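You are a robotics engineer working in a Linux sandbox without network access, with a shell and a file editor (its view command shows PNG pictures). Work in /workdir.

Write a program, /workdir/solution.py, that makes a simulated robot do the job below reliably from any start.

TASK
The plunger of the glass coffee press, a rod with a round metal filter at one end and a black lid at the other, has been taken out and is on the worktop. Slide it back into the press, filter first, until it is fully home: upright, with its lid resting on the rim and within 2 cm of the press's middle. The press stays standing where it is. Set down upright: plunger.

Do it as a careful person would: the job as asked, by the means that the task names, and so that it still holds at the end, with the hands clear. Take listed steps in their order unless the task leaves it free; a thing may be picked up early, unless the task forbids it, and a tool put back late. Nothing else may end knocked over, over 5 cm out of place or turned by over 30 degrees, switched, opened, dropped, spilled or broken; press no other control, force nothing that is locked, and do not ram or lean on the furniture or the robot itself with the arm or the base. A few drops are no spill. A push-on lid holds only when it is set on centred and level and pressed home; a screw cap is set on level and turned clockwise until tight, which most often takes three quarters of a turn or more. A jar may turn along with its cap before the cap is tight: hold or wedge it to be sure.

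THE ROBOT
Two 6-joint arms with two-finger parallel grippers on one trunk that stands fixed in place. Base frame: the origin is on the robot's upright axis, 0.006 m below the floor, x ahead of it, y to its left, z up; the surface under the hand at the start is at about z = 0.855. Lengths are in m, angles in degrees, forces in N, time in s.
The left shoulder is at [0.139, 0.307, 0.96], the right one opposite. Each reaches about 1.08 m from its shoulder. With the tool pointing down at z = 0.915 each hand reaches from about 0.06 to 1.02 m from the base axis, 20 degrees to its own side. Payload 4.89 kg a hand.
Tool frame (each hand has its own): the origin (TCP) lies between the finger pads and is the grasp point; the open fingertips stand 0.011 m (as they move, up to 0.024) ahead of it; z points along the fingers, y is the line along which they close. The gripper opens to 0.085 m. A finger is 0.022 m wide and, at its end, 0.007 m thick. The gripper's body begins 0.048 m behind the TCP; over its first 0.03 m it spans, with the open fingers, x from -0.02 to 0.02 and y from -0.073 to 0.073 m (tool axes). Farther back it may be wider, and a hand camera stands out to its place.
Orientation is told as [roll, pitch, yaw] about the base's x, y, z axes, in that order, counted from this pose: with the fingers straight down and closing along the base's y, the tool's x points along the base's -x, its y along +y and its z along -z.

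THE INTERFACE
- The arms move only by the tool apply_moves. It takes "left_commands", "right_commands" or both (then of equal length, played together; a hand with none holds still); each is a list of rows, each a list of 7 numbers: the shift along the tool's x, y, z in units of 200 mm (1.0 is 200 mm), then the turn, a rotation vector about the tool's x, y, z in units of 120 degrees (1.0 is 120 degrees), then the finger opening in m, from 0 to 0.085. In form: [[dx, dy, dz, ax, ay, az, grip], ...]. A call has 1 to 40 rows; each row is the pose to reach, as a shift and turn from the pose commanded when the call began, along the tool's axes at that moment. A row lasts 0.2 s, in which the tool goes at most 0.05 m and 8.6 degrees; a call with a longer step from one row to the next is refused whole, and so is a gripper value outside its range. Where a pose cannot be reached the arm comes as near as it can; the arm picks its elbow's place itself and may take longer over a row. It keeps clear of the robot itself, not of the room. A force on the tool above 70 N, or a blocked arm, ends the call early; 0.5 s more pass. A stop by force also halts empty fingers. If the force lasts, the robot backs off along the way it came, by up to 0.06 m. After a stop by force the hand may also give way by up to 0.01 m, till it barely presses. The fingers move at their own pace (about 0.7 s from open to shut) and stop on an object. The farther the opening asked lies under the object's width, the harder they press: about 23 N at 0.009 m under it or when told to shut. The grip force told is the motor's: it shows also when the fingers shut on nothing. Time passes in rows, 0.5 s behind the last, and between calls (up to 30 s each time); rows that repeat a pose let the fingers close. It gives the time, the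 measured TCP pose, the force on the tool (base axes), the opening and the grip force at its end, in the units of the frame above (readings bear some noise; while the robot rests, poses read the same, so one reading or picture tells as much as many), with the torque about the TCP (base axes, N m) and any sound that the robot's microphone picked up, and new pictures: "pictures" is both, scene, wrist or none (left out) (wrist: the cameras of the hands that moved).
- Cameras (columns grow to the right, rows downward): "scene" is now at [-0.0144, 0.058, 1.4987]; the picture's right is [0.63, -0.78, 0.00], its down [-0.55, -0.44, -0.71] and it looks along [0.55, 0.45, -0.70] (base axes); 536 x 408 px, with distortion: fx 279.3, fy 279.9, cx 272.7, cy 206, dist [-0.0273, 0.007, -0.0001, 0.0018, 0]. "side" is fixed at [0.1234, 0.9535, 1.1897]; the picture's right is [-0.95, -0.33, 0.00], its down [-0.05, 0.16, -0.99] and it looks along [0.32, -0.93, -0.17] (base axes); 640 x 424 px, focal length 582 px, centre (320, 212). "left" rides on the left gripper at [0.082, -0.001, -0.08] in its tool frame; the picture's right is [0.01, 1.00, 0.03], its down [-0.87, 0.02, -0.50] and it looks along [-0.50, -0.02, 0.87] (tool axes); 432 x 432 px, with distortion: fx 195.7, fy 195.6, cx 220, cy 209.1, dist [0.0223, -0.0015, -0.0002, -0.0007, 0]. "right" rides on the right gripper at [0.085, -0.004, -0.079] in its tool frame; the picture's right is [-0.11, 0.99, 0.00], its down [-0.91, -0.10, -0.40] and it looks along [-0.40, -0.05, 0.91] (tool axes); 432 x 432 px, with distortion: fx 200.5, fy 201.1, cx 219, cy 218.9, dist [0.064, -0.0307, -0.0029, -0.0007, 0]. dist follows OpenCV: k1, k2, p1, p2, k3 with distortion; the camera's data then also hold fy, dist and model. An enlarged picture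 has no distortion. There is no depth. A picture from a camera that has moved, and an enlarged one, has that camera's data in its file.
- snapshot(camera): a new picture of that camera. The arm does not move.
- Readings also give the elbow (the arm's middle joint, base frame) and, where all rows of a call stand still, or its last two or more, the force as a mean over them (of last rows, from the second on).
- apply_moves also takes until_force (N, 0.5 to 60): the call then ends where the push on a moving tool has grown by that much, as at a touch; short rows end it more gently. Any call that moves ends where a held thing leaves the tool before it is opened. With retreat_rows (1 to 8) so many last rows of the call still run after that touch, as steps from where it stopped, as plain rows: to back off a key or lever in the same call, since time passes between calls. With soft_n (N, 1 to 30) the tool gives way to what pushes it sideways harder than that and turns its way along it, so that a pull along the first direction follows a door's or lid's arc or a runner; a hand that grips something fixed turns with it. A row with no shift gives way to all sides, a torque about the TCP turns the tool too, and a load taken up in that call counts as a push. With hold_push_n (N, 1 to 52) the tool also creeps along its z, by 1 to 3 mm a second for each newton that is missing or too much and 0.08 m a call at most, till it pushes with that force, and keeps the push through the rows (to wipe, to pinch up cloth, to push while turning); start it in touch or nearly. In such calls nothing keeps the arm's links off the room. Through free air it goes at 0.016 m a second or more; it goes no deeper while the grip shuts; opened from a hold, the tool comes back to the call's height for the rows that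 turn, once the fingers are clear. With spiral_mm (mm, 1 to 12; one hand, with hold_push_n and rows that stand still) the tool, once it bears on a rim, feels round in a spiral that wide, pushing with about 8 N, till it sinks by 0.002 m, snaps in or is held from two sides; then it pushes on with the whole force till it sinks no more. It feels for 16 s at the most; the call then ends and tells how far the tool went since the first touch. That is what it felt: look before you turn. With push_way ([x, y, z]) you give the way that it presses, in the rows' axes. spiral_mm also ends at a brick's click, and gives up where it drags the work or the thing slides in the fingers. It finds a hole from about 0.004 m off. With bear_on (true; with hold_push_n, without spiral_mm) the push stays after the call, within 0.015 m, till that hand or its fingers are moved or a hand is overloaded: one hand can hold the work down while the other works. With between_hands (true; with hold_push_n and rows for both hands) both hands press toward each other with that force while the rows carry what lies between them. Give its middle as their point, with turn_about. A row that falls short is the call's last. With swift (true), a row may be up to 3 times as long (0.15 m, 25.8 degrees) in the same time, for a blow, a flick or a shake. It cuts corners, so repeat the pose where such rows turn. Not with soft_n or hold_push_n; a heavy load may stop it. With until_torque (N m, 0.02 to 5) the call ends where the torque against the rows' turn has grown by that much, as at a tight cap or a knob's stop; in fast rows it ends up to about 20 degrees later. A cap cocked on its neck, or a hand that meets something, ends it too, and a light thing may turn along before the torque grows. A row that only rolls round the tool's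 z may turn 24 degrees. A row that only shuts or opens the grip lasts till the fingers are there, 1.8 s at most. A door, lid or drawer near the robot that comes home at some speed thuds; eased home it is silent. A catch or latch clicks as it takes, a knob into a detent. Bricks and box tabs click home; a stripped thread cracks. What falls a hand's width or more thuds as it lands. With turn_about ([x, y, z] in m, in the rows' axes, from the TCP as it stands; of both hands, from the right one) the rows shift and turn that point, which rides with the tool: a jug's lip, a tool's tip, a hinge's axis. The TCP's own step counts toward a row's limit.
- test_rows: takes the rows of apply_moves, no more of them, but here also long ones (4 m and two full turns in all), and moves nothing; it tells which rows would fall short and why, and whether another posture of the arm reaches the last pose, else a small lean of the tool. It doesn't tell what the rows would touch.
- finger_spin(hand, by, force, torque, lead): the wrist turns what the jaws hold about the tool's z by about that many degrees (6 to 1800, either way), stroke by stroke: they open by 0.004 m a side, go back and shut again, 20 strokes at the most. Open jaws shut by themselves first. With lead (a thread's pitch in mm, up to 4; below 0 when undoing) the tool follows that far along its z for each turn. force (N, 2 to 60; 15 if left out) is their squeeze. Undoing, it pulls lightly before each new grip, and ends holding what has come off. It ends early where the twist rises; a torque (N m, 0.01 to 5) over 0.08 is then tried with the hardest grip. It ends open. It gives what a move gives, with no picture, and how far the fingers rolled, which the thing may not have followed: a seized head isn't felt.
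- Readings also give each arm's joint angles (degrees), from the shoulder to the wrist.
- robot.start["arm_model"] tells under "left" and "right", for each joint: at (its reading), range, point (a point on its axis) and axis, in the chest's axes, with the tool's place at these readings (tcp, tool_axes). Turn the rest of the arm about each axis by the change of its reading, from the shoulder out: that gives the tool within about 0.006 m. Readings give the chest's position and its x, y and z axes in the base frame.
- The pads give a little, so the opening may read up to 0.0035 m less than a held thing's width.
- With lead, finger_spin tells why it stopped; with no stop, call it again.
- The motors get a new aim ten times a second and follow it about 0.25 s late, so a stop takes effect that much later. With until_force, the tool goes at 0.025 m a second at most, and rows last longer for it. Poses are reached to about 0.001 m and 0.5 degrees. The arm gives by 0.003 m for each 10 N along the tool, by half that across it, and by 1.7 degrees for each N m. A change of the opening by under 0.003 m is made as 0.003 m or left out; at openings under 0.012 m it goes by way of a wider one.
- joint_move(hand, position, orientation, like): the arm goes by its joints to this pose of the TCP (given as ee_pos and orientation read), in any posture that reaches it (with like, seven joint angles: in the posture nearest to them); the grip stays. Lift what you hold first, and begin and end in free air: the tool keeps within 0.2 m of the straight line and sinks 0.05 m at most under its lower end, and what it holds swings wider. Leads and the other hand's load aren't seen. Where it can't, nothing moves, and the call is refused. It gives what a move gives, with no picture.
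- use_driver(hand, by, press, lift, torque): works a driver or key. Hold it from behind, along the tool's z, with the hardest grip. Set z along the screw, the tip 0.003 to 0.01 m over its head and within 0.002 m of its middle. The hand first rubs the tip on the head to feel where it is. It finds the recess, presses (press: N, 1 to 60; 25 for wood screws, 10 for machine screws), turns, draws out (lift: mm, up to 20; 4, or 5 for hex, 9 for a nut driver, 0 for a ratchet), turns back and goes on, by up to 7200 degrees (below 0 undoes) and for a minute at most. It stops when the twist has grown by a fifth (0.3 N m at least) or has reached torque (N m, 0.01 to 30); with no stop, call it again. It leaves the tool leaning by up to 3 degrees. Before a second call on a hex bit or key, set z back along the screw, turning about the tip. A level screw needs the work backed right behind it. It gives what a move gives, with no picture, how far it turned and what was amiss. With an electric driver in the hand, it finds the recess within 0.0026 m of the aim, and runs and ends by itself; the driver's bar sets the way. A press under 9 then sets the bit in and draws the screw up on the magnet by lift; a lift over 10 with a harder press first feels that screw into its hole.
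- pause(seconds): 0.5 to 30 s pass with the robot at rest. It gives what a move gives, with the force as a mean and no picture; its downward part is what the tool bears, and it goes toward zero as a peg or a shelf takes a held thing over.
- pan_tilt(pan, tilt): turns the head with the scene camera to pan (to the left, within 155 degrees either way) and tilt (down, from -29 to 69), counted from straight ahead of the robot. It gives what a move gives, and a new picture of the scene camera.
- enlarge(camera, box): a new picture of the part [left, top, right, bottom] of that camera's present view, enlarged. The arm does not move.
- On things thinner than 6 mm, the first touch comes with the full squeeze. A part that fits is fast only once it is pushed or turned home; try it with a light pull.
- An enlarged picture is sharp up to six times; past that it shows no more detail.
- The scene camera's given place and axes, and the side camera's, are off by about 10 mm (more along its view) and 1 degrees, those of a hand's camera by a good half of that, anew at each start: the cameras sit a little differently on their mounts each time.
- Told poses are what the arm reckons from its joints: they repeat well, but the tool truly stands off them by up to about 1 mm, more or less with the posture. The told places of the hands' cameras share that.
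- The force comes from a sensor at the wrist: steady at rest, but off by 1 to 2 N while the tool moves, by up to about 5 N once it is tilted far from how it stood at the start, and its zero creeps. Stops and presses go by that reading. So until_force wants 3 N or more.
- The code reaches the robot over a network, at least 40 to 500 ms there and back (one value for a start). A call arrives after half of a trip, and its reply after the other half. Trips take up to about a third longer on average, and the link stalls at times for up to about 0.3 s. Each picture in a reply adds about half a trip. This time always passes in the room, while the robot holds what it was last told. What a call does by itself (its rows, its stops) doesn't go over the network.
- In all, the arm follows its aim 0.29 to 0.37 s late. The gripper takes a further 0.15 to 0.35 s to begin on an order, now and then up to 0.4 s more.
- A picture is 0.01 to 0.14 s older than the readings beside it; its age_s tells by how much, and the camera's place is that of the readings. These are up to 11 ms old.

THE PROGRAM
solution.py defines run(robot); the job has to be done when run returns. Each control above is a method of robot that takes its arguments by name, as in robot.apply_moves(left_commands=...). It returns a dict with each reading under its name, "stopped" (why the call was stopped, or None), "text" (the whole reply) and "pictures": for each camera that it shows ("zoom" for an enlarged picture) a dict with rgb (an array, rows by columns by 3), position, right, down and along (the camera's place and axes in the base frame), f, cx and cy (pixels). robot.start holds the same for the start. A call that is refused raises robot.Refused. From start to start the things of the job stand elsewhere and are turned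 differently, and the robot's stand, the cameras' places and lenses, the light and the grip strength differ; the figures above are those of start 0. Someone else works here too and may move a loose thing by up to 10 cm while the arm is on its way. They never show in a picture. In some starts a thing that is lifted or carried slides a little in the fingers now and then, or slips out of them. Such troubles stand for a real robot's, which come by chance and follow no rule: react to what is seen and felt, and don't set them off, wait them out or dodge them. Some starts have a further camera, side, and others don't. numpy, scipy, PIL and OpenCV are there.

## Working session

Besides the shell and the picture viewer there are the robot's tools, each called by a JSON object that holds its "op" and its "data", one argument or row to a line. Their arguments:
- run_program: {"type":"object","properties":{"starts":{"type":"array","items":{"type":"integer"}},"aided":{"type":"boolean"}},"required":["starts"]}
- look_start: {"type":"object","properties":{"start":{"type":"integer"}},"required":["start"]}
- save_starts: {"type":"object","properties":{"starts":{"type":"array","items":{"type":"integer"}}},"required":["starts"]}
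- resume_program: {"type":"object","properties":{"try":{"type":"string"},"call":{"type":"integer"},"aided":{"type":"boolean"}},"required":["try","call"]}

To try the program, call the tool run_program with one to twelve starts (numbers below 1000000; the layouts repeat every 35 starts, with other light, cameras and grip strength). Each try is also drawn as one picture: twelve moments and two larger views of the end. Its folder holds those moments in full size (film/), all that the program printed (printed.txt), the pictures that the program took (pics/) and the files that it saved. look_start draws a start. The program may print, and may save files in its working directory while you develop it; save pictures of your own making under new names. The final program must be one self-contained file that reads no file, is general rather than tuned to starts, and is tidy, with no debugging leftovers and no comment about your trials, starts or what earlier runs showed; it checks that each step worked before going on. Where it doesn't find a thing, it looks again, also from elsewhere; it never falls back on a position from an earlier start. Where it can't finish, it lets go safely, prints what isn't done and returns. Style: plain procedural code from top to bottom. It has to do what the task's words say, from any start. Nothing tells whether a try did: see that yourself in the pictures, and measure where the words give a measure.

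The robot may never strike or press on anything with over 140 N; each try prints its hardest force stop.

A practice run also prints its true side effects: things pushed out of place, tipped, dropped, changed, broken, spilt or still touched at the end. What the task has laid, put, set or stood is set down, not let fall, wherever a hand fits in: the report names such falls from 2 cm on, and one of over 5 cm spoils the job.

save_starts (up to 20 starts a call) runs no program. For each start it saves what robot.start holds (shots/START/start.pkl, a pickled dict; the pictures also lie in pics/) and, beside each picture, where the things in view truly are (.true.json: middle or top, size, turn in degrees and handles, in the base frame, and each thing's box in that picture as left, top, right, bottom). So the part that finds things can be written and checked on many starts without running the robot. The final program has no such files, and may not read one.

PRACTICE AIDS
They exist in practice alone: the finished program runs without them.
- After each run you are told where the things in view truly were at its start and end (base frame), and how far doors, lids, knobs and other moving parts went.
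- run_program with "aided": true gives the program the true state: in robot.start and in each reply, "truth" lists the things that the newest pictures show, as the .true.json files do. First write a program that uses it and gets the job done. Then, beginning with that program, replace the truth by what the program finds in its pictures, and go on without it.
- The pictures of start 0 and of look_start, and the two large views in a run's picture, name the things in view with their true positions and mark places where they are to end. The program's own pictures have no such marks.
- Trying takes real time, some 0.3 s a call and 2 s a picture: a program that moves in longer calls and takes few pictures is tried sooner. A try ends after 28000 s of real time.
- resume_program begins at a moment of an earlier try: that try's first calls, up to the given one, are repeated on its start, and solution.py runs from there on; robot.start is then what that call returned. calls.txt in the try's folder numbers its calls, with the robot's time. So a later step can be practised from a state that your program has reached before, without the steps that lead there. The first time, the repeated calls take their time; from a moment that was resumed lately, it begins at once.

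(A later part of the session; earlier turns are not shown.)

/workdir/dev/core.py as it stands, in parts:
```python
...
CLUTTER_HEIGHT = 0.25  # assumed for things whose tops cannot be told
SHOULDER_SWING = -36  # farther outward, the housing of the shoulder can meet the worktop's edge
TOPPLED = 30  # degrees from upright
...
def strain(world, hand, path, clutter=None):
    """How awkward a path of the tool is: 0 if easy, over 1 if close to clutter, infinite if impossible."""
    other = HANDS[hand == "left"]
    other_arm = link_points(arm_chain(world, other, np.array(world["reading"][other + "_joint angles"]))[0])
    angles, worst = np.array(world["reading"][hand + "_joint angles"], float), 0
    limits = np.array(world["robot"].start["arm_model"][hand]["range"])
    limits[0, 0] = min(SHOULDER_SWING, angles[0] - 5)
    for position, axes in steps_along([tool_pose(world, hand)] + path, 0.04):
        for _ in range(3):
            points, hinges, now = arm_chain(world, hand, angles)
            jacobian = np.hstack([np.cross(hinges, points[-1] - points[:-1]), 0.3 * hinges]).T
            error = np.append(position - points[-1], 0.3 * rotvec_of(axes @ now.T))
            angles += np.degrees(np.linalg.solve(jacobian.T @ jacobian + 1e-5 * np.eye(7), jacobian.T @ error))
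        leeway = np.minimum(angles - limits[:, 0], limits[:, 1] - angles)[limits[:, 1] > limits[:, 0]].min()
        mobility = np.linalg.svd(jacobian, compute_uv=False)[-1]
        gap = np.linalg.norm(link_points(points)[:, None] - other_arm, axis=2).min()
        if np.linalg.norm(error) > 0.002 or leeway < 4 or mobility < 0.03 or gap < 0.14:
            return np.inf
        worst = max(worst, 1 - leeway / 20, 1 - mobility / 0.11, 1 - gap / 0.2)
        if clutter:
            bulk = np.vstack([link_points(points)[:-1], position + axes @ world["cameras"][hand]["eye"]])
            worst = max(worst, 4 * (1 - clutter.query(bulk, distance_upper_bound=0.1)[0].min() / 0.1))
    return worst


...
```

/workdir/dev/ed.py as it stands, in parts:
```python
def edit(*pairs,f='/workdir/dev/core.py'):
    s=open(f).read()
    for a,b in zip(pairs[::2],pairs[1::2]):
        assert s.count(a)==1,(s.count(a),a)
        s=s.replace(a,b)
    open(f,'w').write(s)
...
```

```bash
cd /workdir/dev && cat ed.py && cat tkin.py && cat wrap.py && cat sumr.py && cat pre.py && cat mkpre.py
```

```text
def edit(*pairs,f='/workdir/dev/core.py'):
    s=open(f).read()
    for a,b in zip(pairs[::2],pairs[1::2]):
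        assert s.count(a)==1,(s.count(a),a)
        s=s.replace(a,b)
    open(f,'w').write(s)
def func(name,new,f='/workdir/dev/core.py'):
    s=open(f).read();i=s.index('\ndef '+name+'(')+1;j=s.find('\n\n\n',i)
    s=s[:i]+new.strip('\n')+(s[j:] if j>0 else '\n')
    open(f,'w').write(s)
"""offline kinematic dry run of parking / picking / parking over all saved starts"""
import pickle,glob,json,numpy as np,core as C
from scipy.spatial.transform import Rotation as Ro
from multiprocessing import Pool
def mv(w,hand,path,step=0,touch=None):
    a=np.array(w['reading'][hand+'_joint angles'],float);o=C.HANDS[hand=='left'];oa=C.link_points(C.arm_chain(w,o,np.array(w['reading'][o+'_joint angles']))[0])
    for p,ax in C.steps_along([C.tool_pose(w,hand)]+path,0.04):
        for _ in range(4):
            pts,h,now=C.arm_chain(w,hand,a);J=np.hstack([np.cross(h,pts[-1]-pts[:-1]),0.3*h]).T;e=np.append(p-pts[-1],0.3*C.rotvec_of(ax@now.T));a+=np.degrees(np.linalg.solve(J.T@J+1e-5*np.eye(7),J.T@e))
        w['q']=min(w['q'],a[0]);w['gap']=min(w['gap'],np.linalg.norm(C.link_points(pts)[:,None]-oa,axis=2).min())
        for t in w['ob']:
            for q,r in [(p+ax@np.array(o_),r) for o_,r in(((0,.045,-.06),.022),((0,-.045,-.06),.022),((0,0,-.11),.04),((0,0,-.24),.06),((.085,0,-.09),.025))]+([(p-0.19*C.UP,.04)] if w.get('carry') else []):
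                c=np.hypot(max(np.linalg.norm((q-t['centre'])[:2])-min(t['size'][:2])/2,0),max(q[2]+(.03 if r==.04 else 0)-t['centre'][2]-t['size'][2]/2,0))-r
                w['cl']=min(w['cl'],(c,t['name']))
    if len(path)==1 and step==0: w['note']+=' NOPARK-'+hand
    w['reading'].update({hand+'_joint angles':a,hand+'_ee_pos':p,hand+'_orientation':Ro.from_matrix(ax@C.TOOL_DOWN.T).as_euler('xyz',degrees=True)})
C.move=mv
def tk(w,g):
    w['g']=g;mv(w,g[0],C.approach(w,g)+[C.grip_pose(w,g)]);w['holder']=g[0]
C.take=tk
def do(f):
    class R:
        start=pickle.load(open(f,'rb'))
        def pan_tilt(**k): return R.start
    T=[]
    for j in glob.glob(f.replace('start.pkl','pics/*.true.json')):
        x=json.load(open(j));T+=x if isinstance(x,list) else next(v for v in x.values() if isinstance(v,list))
    pl=next(t for t in T if t['name']=='plunger');pr=next(t for t in T if t['name']=='coffee press');z=pr['foot_top_z'][0]
    w=C.new_world(R);w['calibration'][22]=z;w['plunger']=np.array([*pl['centre'][:2],z]),C.UP;w['press']=np.array([*pr['centre'][:2],z]),C.UP
    w.update(q=99,gap=9,note='',cl=(9,''),ob=[t for t in T if t.get('centre') and t.get('size') and t['centre'][2]>z and t['name'] not in('plunger','coffee press')])
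    C.watch(w,[w['press'][0],w['plunger'][0]]);posts=[C.tool_pose(w,h)[0][:2].round(2) for h in C.HANDS]
    C.pick_up(w);g=w['g'];w['carry']=1;mv(w,g[0],[C.grip_pose(w,g,(w['press'][0]+0.195*C.UP,C.UP))],1);w['carry']=0
    mv(w,g[0],[C.grip_pose(w,g,w['press']),C.grip_pose(w,g,w['press'],0.08)]);C.watch(w,[w['press'][0]]*2)
    return f.split('/')[-2],np.round(pl['centre'][:2],2),np.round(pr['centre'][:2],2),*posts,g[0],int(round(C.tilt_of(-g[2][:,2]))),'q%.0f'%w['q'],'gap%.2f'%w['gap'],'cl%.3f %s'%w['cl'] if w['cl'][0]<0.06 else '',w['note']
with Pool(2) as p:
    for r in p.map(do,sorted(glob.glob('/workdir/shots/*/start.pkl'),key=lambda f:int(f.split('/')[-2]))): print(*r)

# ======== development logging
import pickle as _pk, time as _tm, traceback as _tb
_T={};_L=[];_PIC=[];_S=[]
def _log(*a): _L.append(' '.join(str(x) for x in a))
def _truth(kind):
    c=_T.get('plunger' if kind=='plunger' else 'coffee press')
    if not c: return None
    if kind=='plunger':
        a=unit(np.array(c['handles'][0])-c['centre']) if c['tilt']>0 else UP
        return np.array(c['centre'])-a*c['size'][2]/2,a
    y=np.radians(c['yaw']);p=np.array(c['centre'])-(c['size'][0]-c['size'][1])/2*np.array([np.cos(y),np.sin(y),0])*0.93;p[2]=c['foot_top_z'][0];return p,UP
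class _Rb:
    def __init__(s,r): s.r=r;s.start=r.start;s.Refused=r.Refused;s.note(r.start)
    def note(s,x):
        for t in x.get('truth',[]): _T[t['name']]=t
        return x
    def __getattr__(s,n):
        def f(**k):
            x=s.note(getattr(s.r,n)(**k))
            if n=='enlarge': _PIC.append(x['pictures']['zoom'])
            if n=='apply_moves':
                h='left' if 'left_commands' in k else 'right'
                _log('   mv',x['time'],h,len(k[h+'_commands']),x[h+'_ee_pos'],x[h+'_orientation'],'F',x[h+'_wrist_force'],'w',x[h+'_grip_width'],x[h+'_grasp_force'],(x['stopped'] or '')[:80],x.get('heard',''))
            return x
        return f
def _wrap():
    g=globals();s0=sight;r0=reconcile
    def s1(world,name,kind,guess):
        n=len(_PIC);t=_tm.process_time();r=s0(world,name,kind,guess)
        _S.append('%s:%s'%(name[0],'%.2f'%r['share'] if r else 'X' if len(_PIC)>n else '-'))
        if len(_PIC)>n: _PIC[-1]=dict(pic=_PIC[-1],name=name,kind=kind,guess=guess,truth=_truth(kind),got=r and (r['share'],r['pose']),world={k:(v.copy() if hasattr(v,'copy') else v) for k,v in world.items() if k!='robot' and k!='reading'},reading={k:v for k,v in world['reading'].items() if k!='pictures'})
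        return r
    def r1(world,kind,ss):
        r=r0(world,kind,ss);t=_truth(kind);e=''
        if r:
            e='at %s tilt %.1f'%(world[kind][0].round(4),tilt_of(world[kind][1]))
            if t: e+=' ERR foot %s top %s'%(((world[kind][0]-t[0])*1000).round(1),((point_on(world,kind,0.18)-point_on(world,kind,0.18,t))*1000).round(1))
        _log(' see',len(_PIC),kind,' '.join(_S),len(ss),'ok' if r else 'REJECT',e,world['calibration'][18:].round(3));_S.clear();return r
    g['sight']=s1;g['reconcile']=r1
    for n in('search','watch','stand_up','lay_in_the_open','pick_up','enter_press','push_home','let_go','put_back','set_down'):
        def mk(n,f):
            def h(world,*a,**k):
                _log('>',n,*[x for x in a if isinstance(x,str)])
                try: return f(world,*a,**k)
                except Setback as e: _log('SETBACK',n,e);raise
            return h
        g[n]=mk(n,g[n])
_run=run
def run(robot):
    _wrap();t=_tm.process_time()
    try:
        rb=_Rb(robot)
        if '_pre' in globals(): _pre(rb)
        _run(rb)
    except BaseException: _log(_tb.format_exc());raise
    finally:
        _log('cpu',_tm.process_time()-t)
        open('dev.txt','w').write('\n'.join(_L)+'\n');_pk.dump(_PIC,open('pics.pkl','wb'))
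import sys,glob,re,numpy as np
for d in sorted(glob.glob(f'/workdir/runs/{sys.argv[1]}_*'),key=lambda d:int(d.split('start')[-1])):
    try: L=open(d+'/dev.txt').read().split('\n')
    except: continue
    see=[l for l in L if l.startswith(' see')]
    stops=[l.split()[1] for l in L if 'stopped' in l]
    ph='';out=[]
    for l in L:
        if l.startswith('>'): out.append(l.split()[1][:5]+':')
        if l.startswith(' see'):
            out.append(('P' if ' press' in l else 'L')+re.search(r'(\d) (ok|REJ)',l)[1]+('!' if 'REJ' in l else ''))
        if 'stopped' in l: out.append('STOP')
        if 'thud' in l: out.append('THUD')
        if l.startswith('SETB'): out.append('['+l[8:]+']')
    print(d.split('start')[-1],' '.join(out).replace(': ',':'))

_DIRS={}
def _pre(rb):
    w=new_world(rb);survey(w);f=w['plunger'][0]
    hd=min(_DIRS.items(),key=lambda kv:np.linalg.norm(np.array(kv[0])-f[:2]))[1]
    route=[w['plunger']]+[(resting(w,f,direction(hd,t))[0]+0.004*UP,direction(hd,t)) for t in (0,12,24,38)]
    ch=[(l/100+r/600,(h,KNOB,tool_axes(hd,l,r))) for h in HANDS for l in (25,35,45,55,65) for r in (0,180)]
    g=best_grip(w,ch,route)[1];take(w,g);move(w,g[0],carrying(w,route[1:]),step=0.012);let_go(w,g[0]);set_fingers(w,g[0],0.085)
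    watch(w,[w['press'][0],f])
    r=rb.apply_moves(left_commands=[[0,0,0,0,0,0,0.085]]*2,right_commands=[[0,0,0,0,0,0,0.085]]*2,pictures='both')
    rb.start=dict(rb.start,**r);_log('> ====')
import sys,json,glob
D={}
for a in sys.argv[1:]:
    s,h=map(int,a.split(':'))
    for f in glob.glob(f'/workdir/shots/{s}/pics/*.true.json'):
        T=json.load(open(f));T=T if isinstance(T,list) else next(v for v in T.values() if isinstance(v,list))
        for t in T:
            if t['name']=='plunger': D[tuple(t['centre'][:2])]=h
open('/workdir/solution.py','w').write(open('core.py').read()+open('pre.py').read().replace('_DIRS={}','_DIRS=%r'%D)+open('wrap.py').read());print(D)
```

```bash
cd /workdir/dev && python - <<'E'
from ed import *
edit('''    limits[0, 0] = min(SHOULDER_SWING, angles[0] - 5)
''','''    swing_limit = min(SHOULDER_SWING, angles[0] - 1)
''',
'''        if np.linalg.norm(error) > 0.002 or leeway < 4 or mobility < 0.03 or gap < 0.14:
''','''        if np.linalg.norm(error) > 0.002 or angles[0] < swing_limit or leeway < 4 or mobility < 0.03 or gap < 0.14:
''',
'SHOULDER_SWING = -36','SHOULDER_SWING = -32')
E
sed -i "s/for r in p.map(do,sorted(glob.glob('\/workdir\/shots\/\*\/start.pkl'),key=lambda f:int(f.split('\/')\[-2\]))): print(\*r)/for r in p.map(do,sorted(glob.glob('\/workdir\/shots\/*\/start.pkl'),key=lambda f:int(f.split('\/')[-2]))[:35]): print(*r)/" tkin.py; tail -2 tkin.py; time python tkin.py
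```

```text
with Pool(2) as p:
    for r in p.map(do,sorted(glob.glob('/workdir/shots/*/start.pkl'),key=lambda f:int(f.split('/')[-2]))[:35]): print(*r)
0 [0.56 0.35] [0.41 0.11] [0.5  0.45] [ 0.38 -0.15] left 25 q-35 gap0.27  
1 [0.84 0.08] [ 0.89 -0.07] [0.55 0.34] [ 0.55 -0.33] right 55 q-21 gap0.36  
2 [ 0.52 -0.  ] [ 0.35 -0.15] [0.38 0.26] [ 0.5  -0.41] right 25 q-30 gap0.30  
3 [0.47 0.11] [ 0.57 -0.07] [0.5  0.37] [ 0.4  -0.33] left 25 q-30 gap0.32  
4 [0.31 0.12] [ 0.4  -0.08] [0.5  0.38] [ 0.38 -0.34] right 25 q-32 gap0.27  
5 [0.56 0.14] [ 0.56 -0.14] [0.5 0.4] [ 0.5 -0.4] left 25 q-31 gap0.28  
6 [0.32 0.07] [ 0.5  -0.17] [0.38 0.33] [ 0.5  -0.38] left 25 q-30 gap0.23  
7 [ 0.29 -0.1 ] [ 0.53 -0.29] [0.38 0.16] [ 0.5 -0.4] right 25 q-31 gap0.29  
8 [0.44 0.25] [0.42 0.1 ] [0.5 0.4] [ 0.38 -0.16] left 25 q-30 gap0.28  
9 [0.57 0.15] [ 0.46 -0.1 ] [0.5  0.41] [ 0.5  -0.36] left 25 q-31 gap0.28  
10 [0.8  0.05] [ 0.65 -0.07] [0.55 0.31] [ 0.55 -0.33] left 35 q-22 gap0.29  
11 [0.36 0.14] [ 0.45 -0.12] [0.5 0.4] [ 0.5  -0.38] right 25 q-28 gap0.29  
12 [0.56 0.24] [0.32 0.17] [0.5 0.4] [ 0.38 -0.09] left 25 q-30 gap0.28  
13 [0.56 0.16] [ 0.32 -0.05] [0.5  0.42] [ 0.38 -0.31] left 25 q-32 gap0.28  
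14 [0.53 0.16] [ 0.43 -0.08] [0.5  0.37] [ 0.5  -0.34] left 25 q-27 gap0.28  
15 [0.59 0.04] [ 0.41 -0.12] [0.38 0.3 ] [ 0.5  -0.38] right 25 q-28 gap0.34  
16 [0.28 0.04] [ 0.45 -0.1 ] [0.38 0.3 ] [ 0.5  -0.36] left 25 q-25 gap0.28  
17 [0.41 0.04] [ 0.37 -0.14] [0.38 0.3 ] [ 0.5 -0.4] left 25 q-28 gap0.30  
18 [0.59 0.14] [0.41 0.02] [0.5 0.4] [ 0.38 -0.24] left 25 q-30 gap0.28  
20 [0.51 0.29] [0.42 0.08] [0.5 0.4] [ 0.38 -0.18] left 25 q-32 gap0.28  
21 [0.56 0.16] [ 0.45 -0.07] [0.5  0.37] [ 0.5  -0.33] left 25 q-26 gap0.28  
22 [0.62 0.24] [ 0.4  -0.04] [0.5 0.4] [ 0.39 -0.3 ] left 25 q-30 gap0.28  
23 [0.34 0.02] [ 0.43 -0.15] [0.38 0.28] [ 0.5  -0.41] left 25 q-29 gap0.29  
24 [0.54 0.37] [0.61 0.08] [0.5 0.4] [ 0.45 -0.18] left 25 q-32 gap0.30  
25 [0.48 0.17] [ 0.43 -0.08] [0.5  0.38] [ 0.5  -0.34] left 25 q-27 gap0.29  
26 [0.49 0.16] [ 0.49 -0.09] [0.5  0.37] [ 0.5  -0.35] left 25 q-27 gap0.28  
27 [0.52 0.08] [ 0.44 -0.14] [0.5  0.34] [ 0.5 -0.4] right 25 q-30 gap0.28  
28 [0.31 0.02] [ 0.36 -0.2 ] [0.38 0.28] [ 0.5 -0.4] left 25 q-32 gap0.27  
29 [0.49 0.28] [ 0.4  -0.04] [0.5 0.4] [ 0.38 -0.3 ] left 25 q-30 gap0.28  
30 [ 0.56 -0.03] [ 0.43 -0.25] [0.38 0.23] [ 0.5 -0.4] right 25 q-30 gap0.32  
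31 [0.52 0.38] [0.48 0.06] [0.5 0.4] [ 0.38 -0.2 ] left 25 q-31 gap0.28  
32 [0.54 0.21] [ 0.31 -0.03] [0.5 0.4] [ 0.38 -0.29] left 25 q-29 gap0.29  
33 [0.3  0.12] [ 0.45 -0.11] [0.5  0.38] [ 0.5  -0.37] right 25 q-26 gap0.27  
34 [ 0.38 -0.01] [ 0.55 -0.1 ] [0.38 0.25] [ 0.5  -0.36] right 25 q-26 gap0.28  
35 [0.56 0.35] [0.37 0.16] [0.5  0.45] [ 0.38 -0.1 ] left 25 q-35 gap0.27  
real	0m6.372s
user	0m10.403s
sys	0m0.193s
```

```bash
cd /workdir/dev && cp core.py core_v3.py && cat core.py wrap.py > ../solution.py
```

```text
(no output)
```

{"op": "run_program", "data": {
  "starts": [0,1,2,7,12,22,24,29,31,54,800049],
  "aided": true
}}

```text
start 0: the program ran to its end; ended at 90 s after 64 calls; force stops 0; side effects: none; picture: runs/016_start0/film.png
truly, at the start (base frame, m): plunger middle [0.564, 0.35, 0.949], turned -106.0 degrees; press top [0.436, 0.113, 0.866], turned -175.0 degrees; coffee press middle [0.411, 0.111, 0.936], turned -175.0 degrees; flask cap middle [0.65, 0.044, 0.982], turned -14.0 degrees; flask cap middle [0.641, 0.171, 0.984], turned 177.0 degrees; vacuum flask middle [0.65, 0.044, 0.917], turned -14.0 degrees; travel mug middle [0.641, 0.171, 0.919], turned 177.0 degrees; top brewing unit drawer middle [0.515, 0.016, 0.74], slid to 0.0 (shut 0.0, open 0.443); tap spout middle [0.692, 0.705, 1.109], turned to 0.0 degrees (shut 0.0, open 60.0); flask cap middle [0.771, 0.404, 1.074], turned -28.0 degrees
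truly, at the end (base frame, m): plunger middle [0.436, 0.113, 0.97], turned -106.0 degrees; press top [0.436, 0.113, 0.866], turned -175.0 degrees; flask cap middle [0.771, 0.404, 1.074], turned -28.0 degrees; flask cap middle [0.641, 0.171, 0.984], turned 177.0 degrees; tap spout middle [0.692, 0.705, 1.109], turned to 0.0 degrees (shut 0.0, open 60.0)
truly, parts that move: top brewing unit drawer slides from 0 (shut) to 443 (open) mm: 0 at the start, 0 to 0 on the way, 0 at the end; tap spout turns from 0 (shut) to 60 (open) degrees: 0 at the start, 0 to 0 on the way, 0 at the end; tap lever turns from 0 (shut) to 40 (open) degrees: -0 at the start, -0 to -0 on the way, -0 at the end
Done: the plunger is home, with its lid on the rim of the press.

start 1: the program ran to its end; ended at 104 s after 69 calls; force stops 0; side effects: none; picture: runs/016_start1/film.png
truly, at the start (base frame, m): plunger middle [0.838, 0.08, 0.966], turned 42.0 degrees; coffee press middle [0.894, -0.073, 0.952], turned 179.0 degrees; canister lid middle [1.0, 0.187, 1.009], turned 118.0 degrees
truly, at the end (base frame, m): plunger middle [0.919, -0.074, 0.987], turned 40.0 degrees
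truly, parts that move: top brewing unit drawer slides from 0 (shut) to 451 (open) mm: 0 at the start, 0 to 0 on the way, 0 at the end; second brewing unit drawer slides from 0 (shut) to 451 (open) mm: 0 at the start, 0 to 0 on the way, 0 at the end
Done: the plunger is home, with its lid on the rim of the press.

start 2: the program ran to its end; ended at 107 s after 70 calls; force stops 0; side effects: none; picture: runs/016_start2/film.png
truly, at the start (base frame, m): plunger middle [0.517, -0.004, 0.981], turned 16.0 degrees; press top [0.336, -0.17, 0.895], turned 47.0 degrees; flask cap middle [0.652, 0.067, 1.11], turned -102.0 degrees; vacuum flask middle [0.652, 0.067, 0.993], turned -102.0 degrees; coffee press middle [0.353, -0.151, 0.967], turned 47.0 degrees; mug middle [0.707, -0.045, 0.932], turned 90.0 degrees
truly, at the end (base frame, m): plunger middle [0.335, -0.171, 1.002], turned 16.0 degrees; flask cap middle [0.652, 0.067, 1.11], turned -102.0 degrees
truly, parts that move: top brewing unit drawer slides from 0 (shut) to 457 (open) mm: 0 at the start, 0 to 0 on the way, 0 at the end
Done: the plunger is home, with its lid on the rim of the press.

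start 7: the program ran to its end; ended at 74 s after 72 calls; force stops 0; side effects: none; picture: runs/016_start7/film.png
truly, at the start (base frame, m): plunger middle [0.292, -0.097, 0.96], turned -117.0 degrees; coffee press middle [0.53, -0.294, 0.946], turned -17.0 degrees; flask cap middle [0.67, -0.163, 0.994], turned -109.0 degrees; mug middle [0.708, -0.266, 0.911], turned 86.0 degrees; vacuum flask middle [0.67, -0.163, 0.927], turned -109.0 degrees
truly, at the end (base frame, m): plunger middle [0.505, -0.287, 0.982], turned -117.0 degrees; coffee press middle [0.53, -0.294, 0.946], turned -17.0 degrees; flask cap middle [0.67, -0.163, 0.994], turned -109.0 degrees
truly, parts that move: top brewing unit drawer slides from 0 (shut) to 456 (open) mm: 0 at the start, 0 to 0 on the way, 0 at the end
Done: the plunger is home, with its lid on the rim of the press.

start 12: the program ran to its end; ended at 74 s after 63 calls; force stops 0; side effects: none; picture: runs/016_start12/film.png
truly, at the start (base frame, m): plunger middle [0.564, 0.235, 0.938], turned -109.0 degrees; coffee press middle [0.321, 0.17, 0.924], turned -44.0 degrees; tap spout middle [0.653, 0.662, 1.098], turned to 0.0 degrees (shut 0.0, open 60.0); flask cap middle [0.732, 0.348, 0.984], turned 40.0 degrees; vacuum flask middle [0.732, 0.348, 0.902], turned 40.0 degrees; mug middle [0.697, 0.212, 0.892], turned 94.0 degrees; tap lever middle [0.729, 0.611, 0.911], turned to -0.0 degrees (shut 0.0, open 40.0)
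truly, at the end (base frame, m): plunger middle [0.303, 0.187, 0.959], turned -109.0 degrees; tap spout middle [0.653, 0.662, 1.098], turned to 0.0 degrees (shut 0.0, open 60.0); flask cap middle [0.732, 0.348, 0.984], turned 40.0 degrees
truly, parts that move: tap spout turns from 0 (shut) to 60 (open) degrees: 0 at the start, 0 to 0 on the way, 0 at the end; tap lever turns from 0 (shut) to 40 (open) degrees: -0 at the start, -0 to -0 on the way, -0 at the end; top brewing unit drawer slides from 0 (shut) to 443 (open) mm: 0 at the start, 0 to 0 on the way, 0 at the end
Done: the plunger is home, with its lid on the rim of the press.

start 22: the program ran to its end; ended at 97 s after 64 calls; force stops 0; side effects: none; picture: runs/016_start22/film.png
truly, at the start (base frame, m): plunger middle [0.616, 0.238, 0.985], turned 77.0 degrees; press top [0.429, -0.037, 0.899], turned -164.0 degrees; tap spout middle [0.701, 0.57, 1.15], turned to 0.0 degrees (shut 0.0, open 60.0); flask cap middle [0.638, -0.144, 1.032], turned 140.0 degrees; coffee press middle [0.404, -0.044, 0.971], turned -164.0 degrees; vacuum flask middle [0.638, -0.144, 0.947], turned 140.0 degrees; tap lever middle [0.772, 0.508, 0.956], turned to -0.0 degrees (shut 0.0, open 40.0); mug middle [0.689, 0.062, 0.934], turned 87.0 degrees; top brewing unit drawer middle [0.443, -0.12, 0.768], slid to 0.0 (shut 0.0, open 0.458)
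truly, at the end (base frame, m): plunger middle [0.428, -0.037, 1.006], turned 78.0 degrees; flask cap middle [0.638, -0.144, 1.032], turned 140.0 degrees
truly, parts that move: tap spout turns from 0 (shut) to 60 (open) degrees: 0 at the start, 0 to 0 on the way, 0 at the end; tap lever turns from 0 (shut) to 40 (open) degrees: -0 at the start, -0 to -0 on the way, -0 at the end; top brewing unit drawer slides from 0 (shut) to 458 (open) mm: 0 at the start, 0 to 0 on the way, 0 at the end
Done: the plunger is home, with its lid on the rim of the press.

start 24: the program ran to its end; ended at 271 s after 169 calls; force stops 0; side effects: none; picture: runs/016_start24/film.png
truly, at the start (base frame, m): plunger middle [0.537, 0.366, 0.961], turned 81.0 degrees; coffee press middle [0.61, 0.076, 0.947], turned 109.0 degrees; tap spout middle [0.709, 0.671, 1.122], turned to 0.0 degrees (shut 0.0, open 60.0); canister lid middle [0.721, -0.157, 1.004], turned 150.0 degrees; tap lever middle [0.783, 0.616, 0.934], turned to -0.0 degrees (shut 0.0, open 40.0); cocoa canister middle [0.721, -0.157, 0.936], turned 150.0 degrees; mug middle [0.739, 0.164, 0.909], turned 92.0 degrees; top brewing unit drawer middle [0.514, -0.021, 0.75], slid to 0.0 (shut 0.0, open 0.448)
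truly, at the end (base frame, m): plunger middle [0.618, 0.052, 0.982], turned 76.0 degrees; canister lid middle [0.721, -0.157, 1.004], turned 150.0 degrees
truly, parts that move: tap spout turns from 0 (shut) to 60 (open) degrees: 0 at the start, 0 to 0 on the way, 0 at the end; tap lever turns from 0 (shut) to 40 (open) degrees: -0 at the start, -0 to -0 on the way, -0 at the end; top brewing unit drawer slides from 0 (shut) to 448 (open) mm: 0 at the start, 0 to 0 on the way, 0 at the end; second brewing unit drawer slides from 0 (shut) to 448 (open) mm: 0 at the start, 0 to 0 on the way, 0 at the end
Setback: the plunger slipped out of the fingers.
Setback: the plunger slipped out of the fingers.
Setback: the plunger slipped out of the fingers.
Done: the plunger is home, with its lid on the rim of the press.

start 29: the program ran to its end; ended at 71 s after 70 calls; force stops 0; side effects: none; picture: runs/016_start29/film.png
truly, at the start (base frame, m): plunger middle [0.488, 0.277, 0.992], turned -51.0 degrees; press top [0.374, -0.032, 0.905], turned -13.0 degrees; flask cap middle [0.642, -0.086, 1.122], turned 24.0 degrees; flask cap middle [0.666, 0.357, 1.028], turned -101.0 degrees; coffee press middle [0.399, -0.038, 0.977], turned -13.0 degrees; vacuum flask middle [0.642, -0.086, 1.004], turned 24.0 degrees; travel mug middle [0.666, 0.357, 0.96], turned -101.0 degrees; tap spout middle [0.684, 0.706, 1.158], turned to 0.0 degrees (shut 0.0, open 60.0); mug middle [0.645, 0.062, 0.937], turned 95.0 degrees; canister lid middle [0.728, 0.178, 1.036], turned -165.0 degrees; tap lever middle [0.765, 0.655, 0.963], turned to 0.0 degrees (shut 0.0, open 40.0); cocoa canister middle [0.728, 0.178, 0.965], turned -165.0 degrees; top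 brewing unit drawer middle [0.527, -0.019, 0.774], slid to 0.0 (shut 0.0, open 0.462)
truly, at the end (base frame, m): plunger middle [0.374, -0.033, 1.013], turned -51.0 degrees; flask cap middle [0.642, -0.086, 1.122], turned 24.0 degrees
truly, parts that move: tap spout turns from 0 (shut) to 60 (open) degrees: 0 at the start, 0 to 0 on the way, 0 at the end; tap lever turns from 0 (shut) to 40 (open) degrees: 0 at the start, 0 to 0 on the way, 0 at the end; top brewing unit drawer slides from 0 (shut) to 462 (open) mm: 0 at the start, 0 to 0 on the way, 0 at the end
Done: the plunger is home, with its lid on the rim of the press.

start 31: the program ran to its end; ended at 97 s after 71 calls; force stops 0; side effects: none; picture: runs/016_start31/film.png
truly, at the start (base frame, m): plunger middle [0.524, 0.381, 0.975], turned -173.0 degrees; press top [0.46, 0.076, 0.889], turned -54.0 degrees; coffee press middle [0.476, 0.055, 0.961], turned -54.0 degrees; tap spout middle [0.67, 0.746, 1.14], turned to 0.0 degrees (shut 0.0, open 60.0); flask cap middle [0.742, 0.401, 1.011], turned 86.0 degrees; mug middle [0.669, 0.113, 0.924], turned 95.0 degrees; full carrier bag middle [0.749, -0.093, 1.029], turned 102.0 degrees; tap lever middle [0.75, 0.695, 0.947], turned to -0.0 degrees (shut 0.0, open 40.0); travel mug middle [0.742, 0.401, 0.944], turned 86.0 degrees; top brewing unit drawer middle [0.514, 0.027, 0.759], slid to 0.0 (shut 0.0, open 0.458)
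truly, at the end (base frame, m): plunger middle [0.46, 0.075, 0.996], turned -177.0 degrees; press top [0.46, 0.076, 0.889], turned -54.0 degrees; flask cap middle [0.742, 0.401, 1.011], turned 86.0 degrees
truly, parts that move: tap spout turns from 0 (shut) to 60 (open) degrees: 0 at the start, 0 to 0 on the way, 0 at the end; tap lever turns from 0 (shut) to 40 (open) degrees: -0 at the start, -0 to -0 on the way, -0 at the end; top brewing unit drawer slides from 0 (shut) to 458 (open) mm: 0 at the start, 0 to 0 on the way, 0 at the end
Done: the plunger is home, with its lid on the rim of the press.

start 54: the program ran to its end; ended at 158 s after 103 calls; force stops 0; side effects: none; picture: runs/016_start54/film.png
truly, at the start (base frame, m): plunger middle [0.432, 0.025, 0.928], turned 135.0 degrees; coffee press middle [0.483, -0.302, 0.967], turned -94.0 degrees
truly, at the end (base frame, m): plunger middle [0.485, -0.276, 1.003], turned -162.0 degrees; coffee press middle [0.483, -0.302, 0.967], turned -94.0 degrees
truly, parts that move: top brewing unit drawer slides from 0 (shut) to 461 (open) mm: 0 at the start, 0 to 0 on the way, 0 at the end; second brewing unit drawer slides from 0 (shut) to 461 (open) mm: 0 at the start, 0 to 0 on the way, 0 at the end
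Done: the plunger is home, with its lid on the rim of the press.

start 800049: the program ran to its end; ended at 139 s after 96 calls; force stops 0; side effects: none; picture: runs/016_start800049/film.png
truly, at the start (base frame, m): plunger middle [0.405, 0.095, 0.928], turned 114.0 degrees; coffee press middle [0.483, -0.302, 0.967], turned -94.0 degrees; top brewing unit drawer middle [0.485, -0.121, 0.764], slid to 0.0 (shut 0.0, open 0.461); mug middle [0.719, -0.226, 0.928], turned 89.0 degrees
truly, at the end (base frame, m): plunger middle [0.485, -0.276, 1.003], turned 110.0 degrees; coffee press middle [0.483, -0.302, 0.967], turned -94.0 degrees
truly, parts that move: top brewing unit drawer slides from 0 (shut) to 461 (open) mm: 0 at the start, 0 to 0 on the way, 0 at the end; second brewing unit drawer slides from 0 (shut) to 461 (open) mm: 0 at the start, 0 to 0 on the way, 0 at the end; tap spout turns from 0 (shut) to 60 (open) degrees: 0 at the start, 0 to 0 on the way, 0 at the end
Setback: the left hand fell short of its aim.
Done: the plunger is home, with its lid on the rim of the press.
```

```bash
cd /workdir/dev && python sumr.py 016; echo; cut -c1-210 ../runs/016_start24/dev.txt | head -130
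```

```text
0 searc:P2 searc:L2 watch:P3 L3 pick_:L3 L3 enter:P3 L3 L3 push_:P3 L3 STOP P3 L3 let_g:watch:P3 L3
1 searc:P1 searc:L1 watch:P3 L3 pick_:L3 L3 enter:P2 L3 P2 L3 L3 push_:P3 L3 STOP P3 L3 let_g:watch:P3 L3
2 searc:P1 searc:L2 watch:P3 L3 pick_:L3 L3 enter:P3 L3 P3 L3 L3 push_:P3 L3 STOP P3 L3 let_g:watch:P3 L3
7 searc:P2 searc:L2 watch:P3 L3 pick_:L3 L3 enter:P3 L3 P3! P2 L3 L3 push_:P3 L3 STOP P3 L3 let_g:watch:P3! P2 L3
12 searc:P1 searc:L2 watch:P3 L3 pick_:L3 L3 enter:P3 L3 L3 push_:P3 L3! L2 STOP P3 L3! L2 let_g:watch:P3 L2
22 searc:P2 searc:L2 watch:P3 L3 pick_:L3 L3 enter:P3 L3 L3 push_:P3 L3 STOP P3 L3 let_g:watch:P3 L3
24 searc:P2 searc:L2 watch:P3 L3 pick_:L3 L3 STOP [pick_up the plunger slipped out of the fingers] watch:P3 L3 pick_:L3 L3 STOP [pick_up the plunger slipped out of the fingers] watch:P3 L3 pick_:L3 L3 STOP THUD [pick_up the plunger slipped out of the fingers] watch:P3 searc:L3 stand:L2 L2 set_d:L3 STOP let_g:watch:P3 L3 pick_:L3 L3 enter:P3 L3 P3 L3 L3 push_:P3 L3 STOP P3 L3 let_g:watch:P3 L3
29 searc:P1 searc:L1 watch:P3 L3 pick_:L3 L3 enter:P3 L3 P3 L3 L3 push_:P3 L3 STOP P3 L3 let_g:watch:P3 L3
31 searc:P2 searc:L2 watch:P3 L3 pick_:L3 L3 enter:P3 L3 P3 L3 L3 push_:P3 L3 STOP P3 L3 let_g:watch:P3 L3
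54 searc:P3 searc:L2 watch:P3 L3 stand:L2 L2 set_d:L1 STOP let_g:watch:P3 L3 pick_:L3 L3 enter:P3 L3 P3 L3 L3 push_:P3 L3 STOP P3 L3 let_g:watch:P3 L3
800049 searc:P2 searc:L2 watch:P3 L3 stand:L3 L2 set_d:L1 STOP let_g:[let_go the left hand fell short of its aim] [set_down the left hand fell short of its aim] [stand_up the left hand fell short of its aim] watch:P3 L3 pick_:L3 L2 enter:P3 L3 L3 push_:P3 L3 STOP P3 L3 let_g:watch:P3 L3

> search press
 see 3 press s:0.75 l:- r:0.78 2 ok at [0.6192 0.0548 0.8525] tilt 0.0 ERR foot [  0.9   3.  -13.5] top [  0.9   3.  -13.5] [1.04  1.04  1.041 1.04  0.853]
> search plunger
 see 6 plunger s:0.93 l:0.88 r:- 2 ok at [0.5318 0.3654 0.8687] tilt 0.4 ERR foot [-5.2 -0.6  3.2] top [-5.7 -1.9  3.2] [1.014 1.011 1.016 1.015 0.868]
> watch
   mv 8.9 left 15 [0.4997, 0.3994, 1.3381] [0.3, -29.9, -75.7] F [-0.3, 0.7, 1.2] w 0.085 0.1  
   mv 12.9 right 15 [0.4555, -0.2052, 1.3379] [-0.1, -30.4, 77.0] F [-0.5, 0.2, -0.3] w 0.085 0.1  
 see 9 press s:0.84 l:0.76 r:0.73 3 ok at [0.6181 0.0513 0.8653] tilt 0.0 ERR foot [-0.3 -0.6 -0.7] top [-0.3 -0.6 -0.7] [1.014 1.008 1.018 1.013 0.865]
 see 12 plunger s:0.90 l:0.75 r:0.86 3 ok at [0.5364 0.3678 0.8641] tilt 0.4 ERR foot [-0.6  1.8 -1.4] top [-0.3  0.7 -1.4] [1.018 1.008 1.017 1.012 0.866]
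> pick_up
   mv 22.9 left 17 [0.5023, 0.3806, 1.1963] [0.2, -24.6, -22.1] F [0.4, 0.6, 0.5] w 0.0624 0.1  
   mv 26.9 left 15 [0.5034, 0.3793, 1.1236] [0.2, -24.6, -22.1] F [-0.1, 0.3, 0.5] w 0.0624 0.0  
 see 15 plunger s:0.91 l:0.83 r:0.85 3 ok at [0.5371 0.3666 0.8654] tilt 0.2 ERR foot [ 0.1  0.6 -0.1] top [ 0.2  0.1 -0.1] [1.018 1.005 1.016 1.011 0.867]
   mv 34.4 left 21 [0.5356, 0.3664, 1.0531] [0.0, -25.1, -22.4] F [-0.2, 0.5, 0.6] w 0.0624 0.0  
 see 18 plunger s:0.86 l:0.78 r:0.78 3 ok at [0.5371 0.3665 0.8658] tilt 0.2 ERR foot [0.1 0.5 0.3] top [ 0.1 -0.   0.3] [1.018 1.004 1.016 1.01  0.867]
   mv 38.6 left 2 [0.5356, 0.3664, 1.0532] [-0.1, -25.1, -22.4] F [-0.6, 0.8, 0.4] w 0.0293 26.8  
   mv 40.6 left 14 [0.535, 0.3663, 1.1288] [0.0, -25.1, -22.4] F [0.0, 0.2, 0.1] w 0.0 22.4 stopped in row 6 (left hand): the held thing left the tool; the commanded pose i 
SETBACK pick_up the plunger slipped out of the fingers
> watch
   mv 43.6 left 10 [0.4998, 0.4002, 1.3369] [0.3, -30.1, -75.3] F [-0.5, 0.8, 1.6] w 0.0 21.4  
   mv 45.0 right 2 [0.4569, -0.209, 1.3366] [0.0, -30.3, 76.9] F [-0.4, 0.4, 0.4] w 0.085 0.0  
 see 21 press s:0.84 l:0.77 r:0.73 3 ok at [0.6177 0.0516 0.8668] tilt 0.0 ERR foot [-0.6 -0.2  0.8] top [-0.6 -0.2  0.8] [1.018 1.003 1.016 1.009 0.867]
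 see 24 plunger s:0.91 l:0.78 r:0.87 3 ok at [0.5373 0.3678 0.8658] tilt 0.3 ERR foot [0.3 0.8 0.3] top [ 0.5 -0.2  0.3] [1.018 1.004 1.016 1.009 0.867]
> pick_up
   mv 55.0 left 17 [0.5036, 0.3798, 1.1977] [0.3, -24.6, -22.2] F [-0.3, 0.4, 0.6] w 0.0624 0.1  
   mv 59.0 left 15 [0.5037, 0.38, 1.1248] [0.3, -24.6, -22.3] F [-0.1, 0.8, 1.2] w 0.0624 0.1  
 see 27 plunger s:0.92 l:0.83 r:0.89 3 ok at [0.5374 0.3671 0.8666] tilt 0.1 ERR foot [0.4 0.1 1.1] top [ 0.3 -0.3  1.1] [1.018 1.004 1.017 1.009 0.867]
   mv 66.3 left 21 [0.5355, 0.368, 1.0541] [0.2, -25.2, -22.3] F [-0.1, 0.9, 1.3] w 0.0624 0.0  
 see 30 plunger s:0.83 l:0.76 r:0.81 3 ok at [0.5375 0.3673 0.8665] tilt 0.2 ERR foot [0.5 0.3 1. ] top [ 0.4 -0.2  1. ] [1.018 1.003 1.017 1.009 0.867]
   mv 71.1 left 2 [0.5355, 0.368, 1.0542] [0.3, -25.2, -22.3] F [-0.2, 0.5, 1.2] w 0.0293 26.5  
   mv 72.9 left 14 [0.5355, 0.3682, 1.1231] [0.4, -25.3, -22.3] F [-0.1, 0.7, 0.8] w 0.0 21.6 stopped in row 5 (left hand): the held thing left the tool; the commanded pose i 
SETBACK pick_up the plunger slipped out of the fingers
> watch
   mv 76.2 left 11 [0.4999, 0.3995, 1.3373] [0.0, -30.1, -74.9] F [-0.8, 0.7, 1.5] w 0.0 21.4  
   mv 77.6 right 2 [0.4582, -0.2085, 1.3375] [0.0, -30.3, 76.9] F [-0.7, 0.3, -0.1] w 0.085 0.0  
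 see 33 press s:0.84 l:0.77 r:0.72 3 ok at [0.6178 0.0513 0.8673] tilt 0.0 ERR foot [-0.5 -0.5  1.3] top [-0.5 -0.5  1.3] [1.018 1.003 1.017 1.009 0.867]
 see 36 plunger s:0.92 l:0.75 r:0.84 3 ok at [0.5374 0.3651 0.8663] tilt 0.3 ERR foot [0.4 0.1 0.8] top [ 0.5 -0.8  0.8] [1.018 1.004 1.017 1.009 0.868]
> pick_up
   mv 87.6 left 17 [0.5039, 0.3782, 1.1981] [0.5, -24.8, -22.7] F [-0.1, 0.5, 1.3] w 0.0624 0.2  
   mv 91.6 left 15 [0.5034, 0.3776, 1.1259] [0.2, -25.1, -22.2] F [-0.1, 0.7, 1.0] w 0.0624 0.0  
 see 39 plunger s:0.91 l:0.83 r:0.89 3 ok at [0.5376 0.3648 0.8665] tilt 0.1 ERR foot [ 0.6 -0.2  1. ] top [ 0.6 -0.6  1. ] [1.018 1.003 1.017 1.009 0.868]
   mv 99.0 left 21 [0.5356, 0.3652, 1.0535] [0.2, -25.0, -22.2] F [-0.2, 0.5, 0.7] w 0.0624 0.2  
 see 42 plunger s:0.86 l:0.78 r:0.76 3 ok at [0.5376 0.3648 0.8665] tilt 0.2 ERR foot [ 0.6 -0.2  1. ] top [ 0.4 -0.7  1. ] [1.018 1.003 1.017 1.009 0.868]
   mv 103.1 left 2 [0.5355, 0.3653, 1.0536] [0.2, -25.1, -22.2] F [-0.2, 0.2, 1.0] w 0.0293 26.7  
   mv 106.3 left 14 [0.5356, 0.3648, 1.2166] [0.2, -25.0, -22.2] F [0.1, 0.2, 0.3] w 0.0 21.6 stopped in row 12 (left hand): the held thing left the tool; the commanded pose  thud, thud
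SETBACK pick_up the plunger slipped out of the fingers
> watch
   mv 109.2 left 9 [0.4996, 0.4, 1.3373] [0.1, -30.1, -75.0] F [-0.5, 0.5, 1.4] w 0.0 21.7  
   mv 110.6 right 2 [0.4582, -0.2085, 1.3375] [0.0, -30.3, 76.9] F [0.0, -0.4, 0.3] w 0.085 0.1  
 see 45 press s:0.84 l:0.76 r:0.73 3 ok at [0.618  0.0511 0.8675] tilt 0.0 ERR foot [-0.3 -0.7  1.5] top [-0.3 -0.7  1.5] [1.018 1.003 1.017 1.009 0.868]
> search plunger
 see 55 plunger s:X l:X r:X s:X s:X s:X s:0.88 l:0.74 r:0.87 3 ok at [0.5367 0.3541 0.9037] tilt 86.6 ERR foot [-0.3 -1.5  0.1] top [-0.4 -1.5  0.7] [1.018 1.002 1.017 1.008 0.868]
> stand_up
   mv 140.9 left 27 [0.4713, 0.1436, 1.198] [-32.1, -20.7, 97.1] F [0.9, -0.1, -1.0] w 0.0624 0.0  
   mv 149.9 left 40 [0.4717, 0.1436, 1.0021] [-32.0, -20.7, 97.0] F [1.1, -0.1, -0.5] w 0.0624 0.0  
   mv 151.7 left 4 [0.472, 0.1429, 0.9825] [-32.5, -20.8, 97.7] F [1.2, -0.3, -0.8] w 0.0624 0.0  
 see 61 plunger s:X l:0.85 r:0.71 2 ok at [0.5367 0.3548 0.9032] tilt 86.6 ERR foot [-0.3 -0.8 -0.4] top [-0.5 -0.8  0. ] [1.018 1.001 1.017 1.008 0.867]
   mv 159.1 left 21 [0.511, 0.1732, 0.9188] [-32.6, -20.8, 97.2] F [1.1, -0.1, -0.9] w 0.0624 0.1  
 see 64 plunger s:X l:0.70 r:0.51 2 ok at [0.5366 0.3546 0.9031] tilt 86.5 ERR foot [-0.4 -1.  -0.5] top [-0.5 -0.9  0.3] [1.018 1.001 1.017 1.008 0.867]
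   mv 163.5 left 2 [0.511, 0.1732, 0.9186] [-32.6, -20.8, 97.2] F [1.4, -0.3, -1.0] w 0.0293 26.7  
   mv 168.9 left 22 [0.5263, 0.2901, 1.0588] [-0.1, 62.1, 113.1] F [-0.2, 1.6, 2.0] w 0.0293 26.9  
> set_down
 see 67 plunger s:0.76 l:0.69 r:0.59 3 ok at [0.5278 0.284  0.8747] tilt 0.4 ERR foot [-0.2 -1.   0.2] top [0.5 0.1 0.2] [1.018 1.001 1.017 1.008 0.867]
   mv 172.3 left 1 [0.5255, 0.2886, 1.0584] [-1.0, 61.6, 112.3] F [-0.2, 1.7, 1.3] w 0.0293 26.5  
   mv 174.9 left 34 [0.5262, 0.2887, 1.0506] [-1.0, 61.7, 112.4] F [-0.3, 1.7, 3.5] w 0.0293 26.9 stopped in row 9 (left hand): the force on the tool changed by as much as was as 
> let_go left
   mv 176.8 left 2 [0.5262, 0.2887, 1.0506] [-1.0, 61.7, 112.4] F [-0.2, 1.9, 3.1] w 0.062 0.0  
   mv 179.0 left 6 [0.4976, 0.3536, 1.0886] [-1.1, 61.7, 112.3] F [-0.3, 1.8, 2.6] w 0.062 0.0  
> watch
   mv 187.1 left 35 [0.5005, 0.4499, 1.3365] [0.1, -30.2, -79.3] F [-0.1, 1.0, 2.4] w 0.062 0.0  
   mv 188.5 right 2 [0.4534, -0.209, 1.3374] [0.0, -30.3, 75.9] F [0.0, 0.0, -0.1] w 0.085 0.1  
 see 70 press s:0.84 l:0.77 r:0.74 3 ok at [0.6178 0.0515 0.867 ] tilt 0.0 ERR foot [-0.6 -0.3  1. ] top [-0.6 -0.3  1. ] [1.018 1.001 1.017 1.008 0.867]
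 see 73 plunger s:0.90 l:0.94 r:0.74 3 ok at [0.5282 0.2841 0.8665] tilt 0.0 ERR foot [0.2 0.1 1. ] top [ 0.2 -0.   1. ] [1.018 1.001 1.017 1.008 0.867]
> pick_up
   mv 198.6 left 19 [0.4946, 0.2999, 1.1971] [-0.1, -24.8, -26.1] F [-0.3, 0.4, 0.8] w 0.062 0.1  
   mv 202.6 left 15 [0.4966, 0.3003, 1.1253] [0.2, -25.2, -26.4] F [0.0, 0.7, 1.2] w 0.062 0.0  
 see 76 plunger s:0.90 l:0.86 r:0.73 3 ok at [0.5283 0.2839 0.8662] tilt 0.1 ERR foot [ 0.3 -0.1  0.7] top [ 0.4 -0.3  0.7] [1.018 1.001 1.017 1.008 0.867]
   mv 210.0 left 21 [0.5256, 0.2851, 1.0527] [-0.1, -24.8, -26.2] F [0.3, 0.4, 1.0] w 0.062 0.0  
 see 79 plunger s:0.85 l:0.78 r:0.59 3 ok at [0.5282 0.2839 0.8664] tilt 0.1 ERR foot [ 0.2 -0.1  0.9] top [ 0.1 -0.3  0.9] [1.018 1.001 1.017 1.008 0.867]
   mv 214.1 left 2 [0.5256, 0.2852, 1.0528] [-0.2, -24.8, -26.2] F [0.1, 0.6, 1.2] w 0.0293 27.1  
   mv 218.0 left 14 [0.5258, 0.2844, 1.2511] [-0.1, -24.8, -26.2] F [0.1, 0.4, -0.1] w 0.0293 26.9  
> enter_press
   mv 221.8 left 14 [0.6151, 0.053, 1.2499] [-0.1, -24.8, -26.2] F [-0.2, 0.7, -0.5] w 0.0293 26.7  
 see 82 press s:0.82 l:0.73 r:0.71 3 ok at [0.6177 0.0513 0.8671] tilt 0.0 ERR foot [-0.6 -0.5  1.1] top [-0.6 -0.5  1.1] [1.018 1.    1.017 1.008 0.867]
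 see 85 plunger s:0.79 l:0.74 r:0.81 3 ok at [0.6203 0.056  1.0614] tilt 1.8 ERR foot [ 0.1 -0.2  0.9] top [0.1 0.1 0.9] [1.018 1.    1.017 1.008 0.867]
   mv 227.2 left 2 [0.6166, 0.052, 1.2383] [-1.9, -24.2, -25.5] F [-0.5, 1.0, -0.1] w 0.0293 27.1  
 see 88 press s:0.81 l:0.69 r:0.69 3 ok at [0.6177 0.0513 0.867 ] tilt 0.0 ERR foot [-0.7 -0.5  1. ] top [-0.7 -0.5  1. ] [1.018 1.    1.017 1.008 0.867]
 see 91 plunger s:0.80 l:0.73 r:0.86 3 ok at [0.6183 0.0514 1.0495] tilt 0.1 ERR foot [ 0.3 -0.6  1. ] top [-0.  -0.7  1. ] [1.018 1.    1.017 1.008 0.867]
   mv 232.8 left 4 [0.6162, 0.0525, 1.2256] [-1.9, -24.2, -25.5] F [0.1, 0.3, -0.1] w 0.0293 26.7  
   mv 236.4 left 13 [0.6161, 0.0516, 1.2007] [-1.9, -24.2, -25.5] F [0.2, 0.2, -0.1] w 0.0293 26.4  
 see 94 plunger s:0.81 l:0.71 r:0.76 3 ok at [0.6184 0.0512 1.0121] tilt 0.4 ERR foot [0.4 0.2 0.6] top [-1.  -0.2  0.6] [1.018 1.    1.017 1.008 0.867]
> push_home
   mv 242.8 left 18 [0.6162, 0.0522, 1.1113] [-1.9, -24.2, -25.5] F [0.0, 0.6, 0.2] w 0.0293 27.3  
 see 97 press s:0.79 l:0.69 r:0.66 3 ok at [0.6178 0.0514 0.8669] tilt 0.0 ERR foot [-0.5 -0.4  0.9] top [-0.5 -0.4  0.9] [1.018 1.    1.017 1.008 0.867]
 see 100 plunger s:0.75 l:0.56 r:0.67 3 ok at [0.6185 0.0521 0.9229] tilt 0.6 ERR foot [0.5 0.1 1.4] top [-1.  -0.9  1.4] [1.018 1.    1.017 1.008 0.867]
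   mv 247.4 left 1 [0.6161, 0.0522, 1.1113] [-1.9, -24.2, -25.5] F [-0.1, 0.1, 0.0] w 0.0293 26.8  
   mv 253.5 left 29 [0.6167, 0.0526, 1.076] [-1.9, -24.3, -25.5] F [0.1, 0.4, 1.0] w 0.0293 26.1 stopped in row 27 (left hand): the force on the tool changed by as much as was a 
 see 103 press s:0.77 l:0.62 r:0.70 3 ok at [0.6179 0.0515 0.867 ] tilt 0.0 ERR foot [-0.5 -0.4  1. ] top [-0.5 -0.4  1. ] [1.018 1.    1.017 1.008 0.867]
 see 106 plunger s:0.73 l:0.71 r:0.75 3 ok at [0.6171 0.0516 0.8877] tilt 0.3 ERR foot [-0.9 -0.4  1.2] top [-0.   0.   1.2] [1.018 1.    1.017 1.008 0.867]
> let_go left
   mv 259.0 left 2 [0.6167, 0.0526, 1.076] [-1.9, -24.2, -25.5] F [0.2, 0.3, 0.7] w 0.062 0.0  
   mv 261.2 left 6 [0.5881, 0.0693, 1.149] [-1.9, -24.3, -25.5] F [0.3, 0.2, 0.5] w 0.062 0.0  
> watch
   mv 264.4 left 11 [0.4973, 0.3111, 1.3377] [-0.1, -30.2, -71.3] F [0.4, 0.6, 1.6] w 0.062 0.1  
   mv 265.9 right 3 [0.4979, -0.2082, 1.3368] [0.2, -30.2, 71.5] F [-0.3, -0.5, -0.4] w 0.085 0.0  
 see 109 press s:0.75 l:0.77 r:0.68 3 ok at [0.6178 0.0512 0.867 ] tilt 0.0 ERR foot [-0.5 -0.6  1. ] top [-0.5 -0.6  1. ] [1.018 1.    1.017 1.008 0.867]
 see 112 plunger s:0.96 l:0.93 r:0.86 3 ok at [0.6174 0.0512 0.8877] tilt 0.3 ERR foot [-0.6 -0.8  1.2] top [ 0.  -0.2  1.2] [1.017 1.    1.017 1.008 0.867]
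cpu 33.083219259
```

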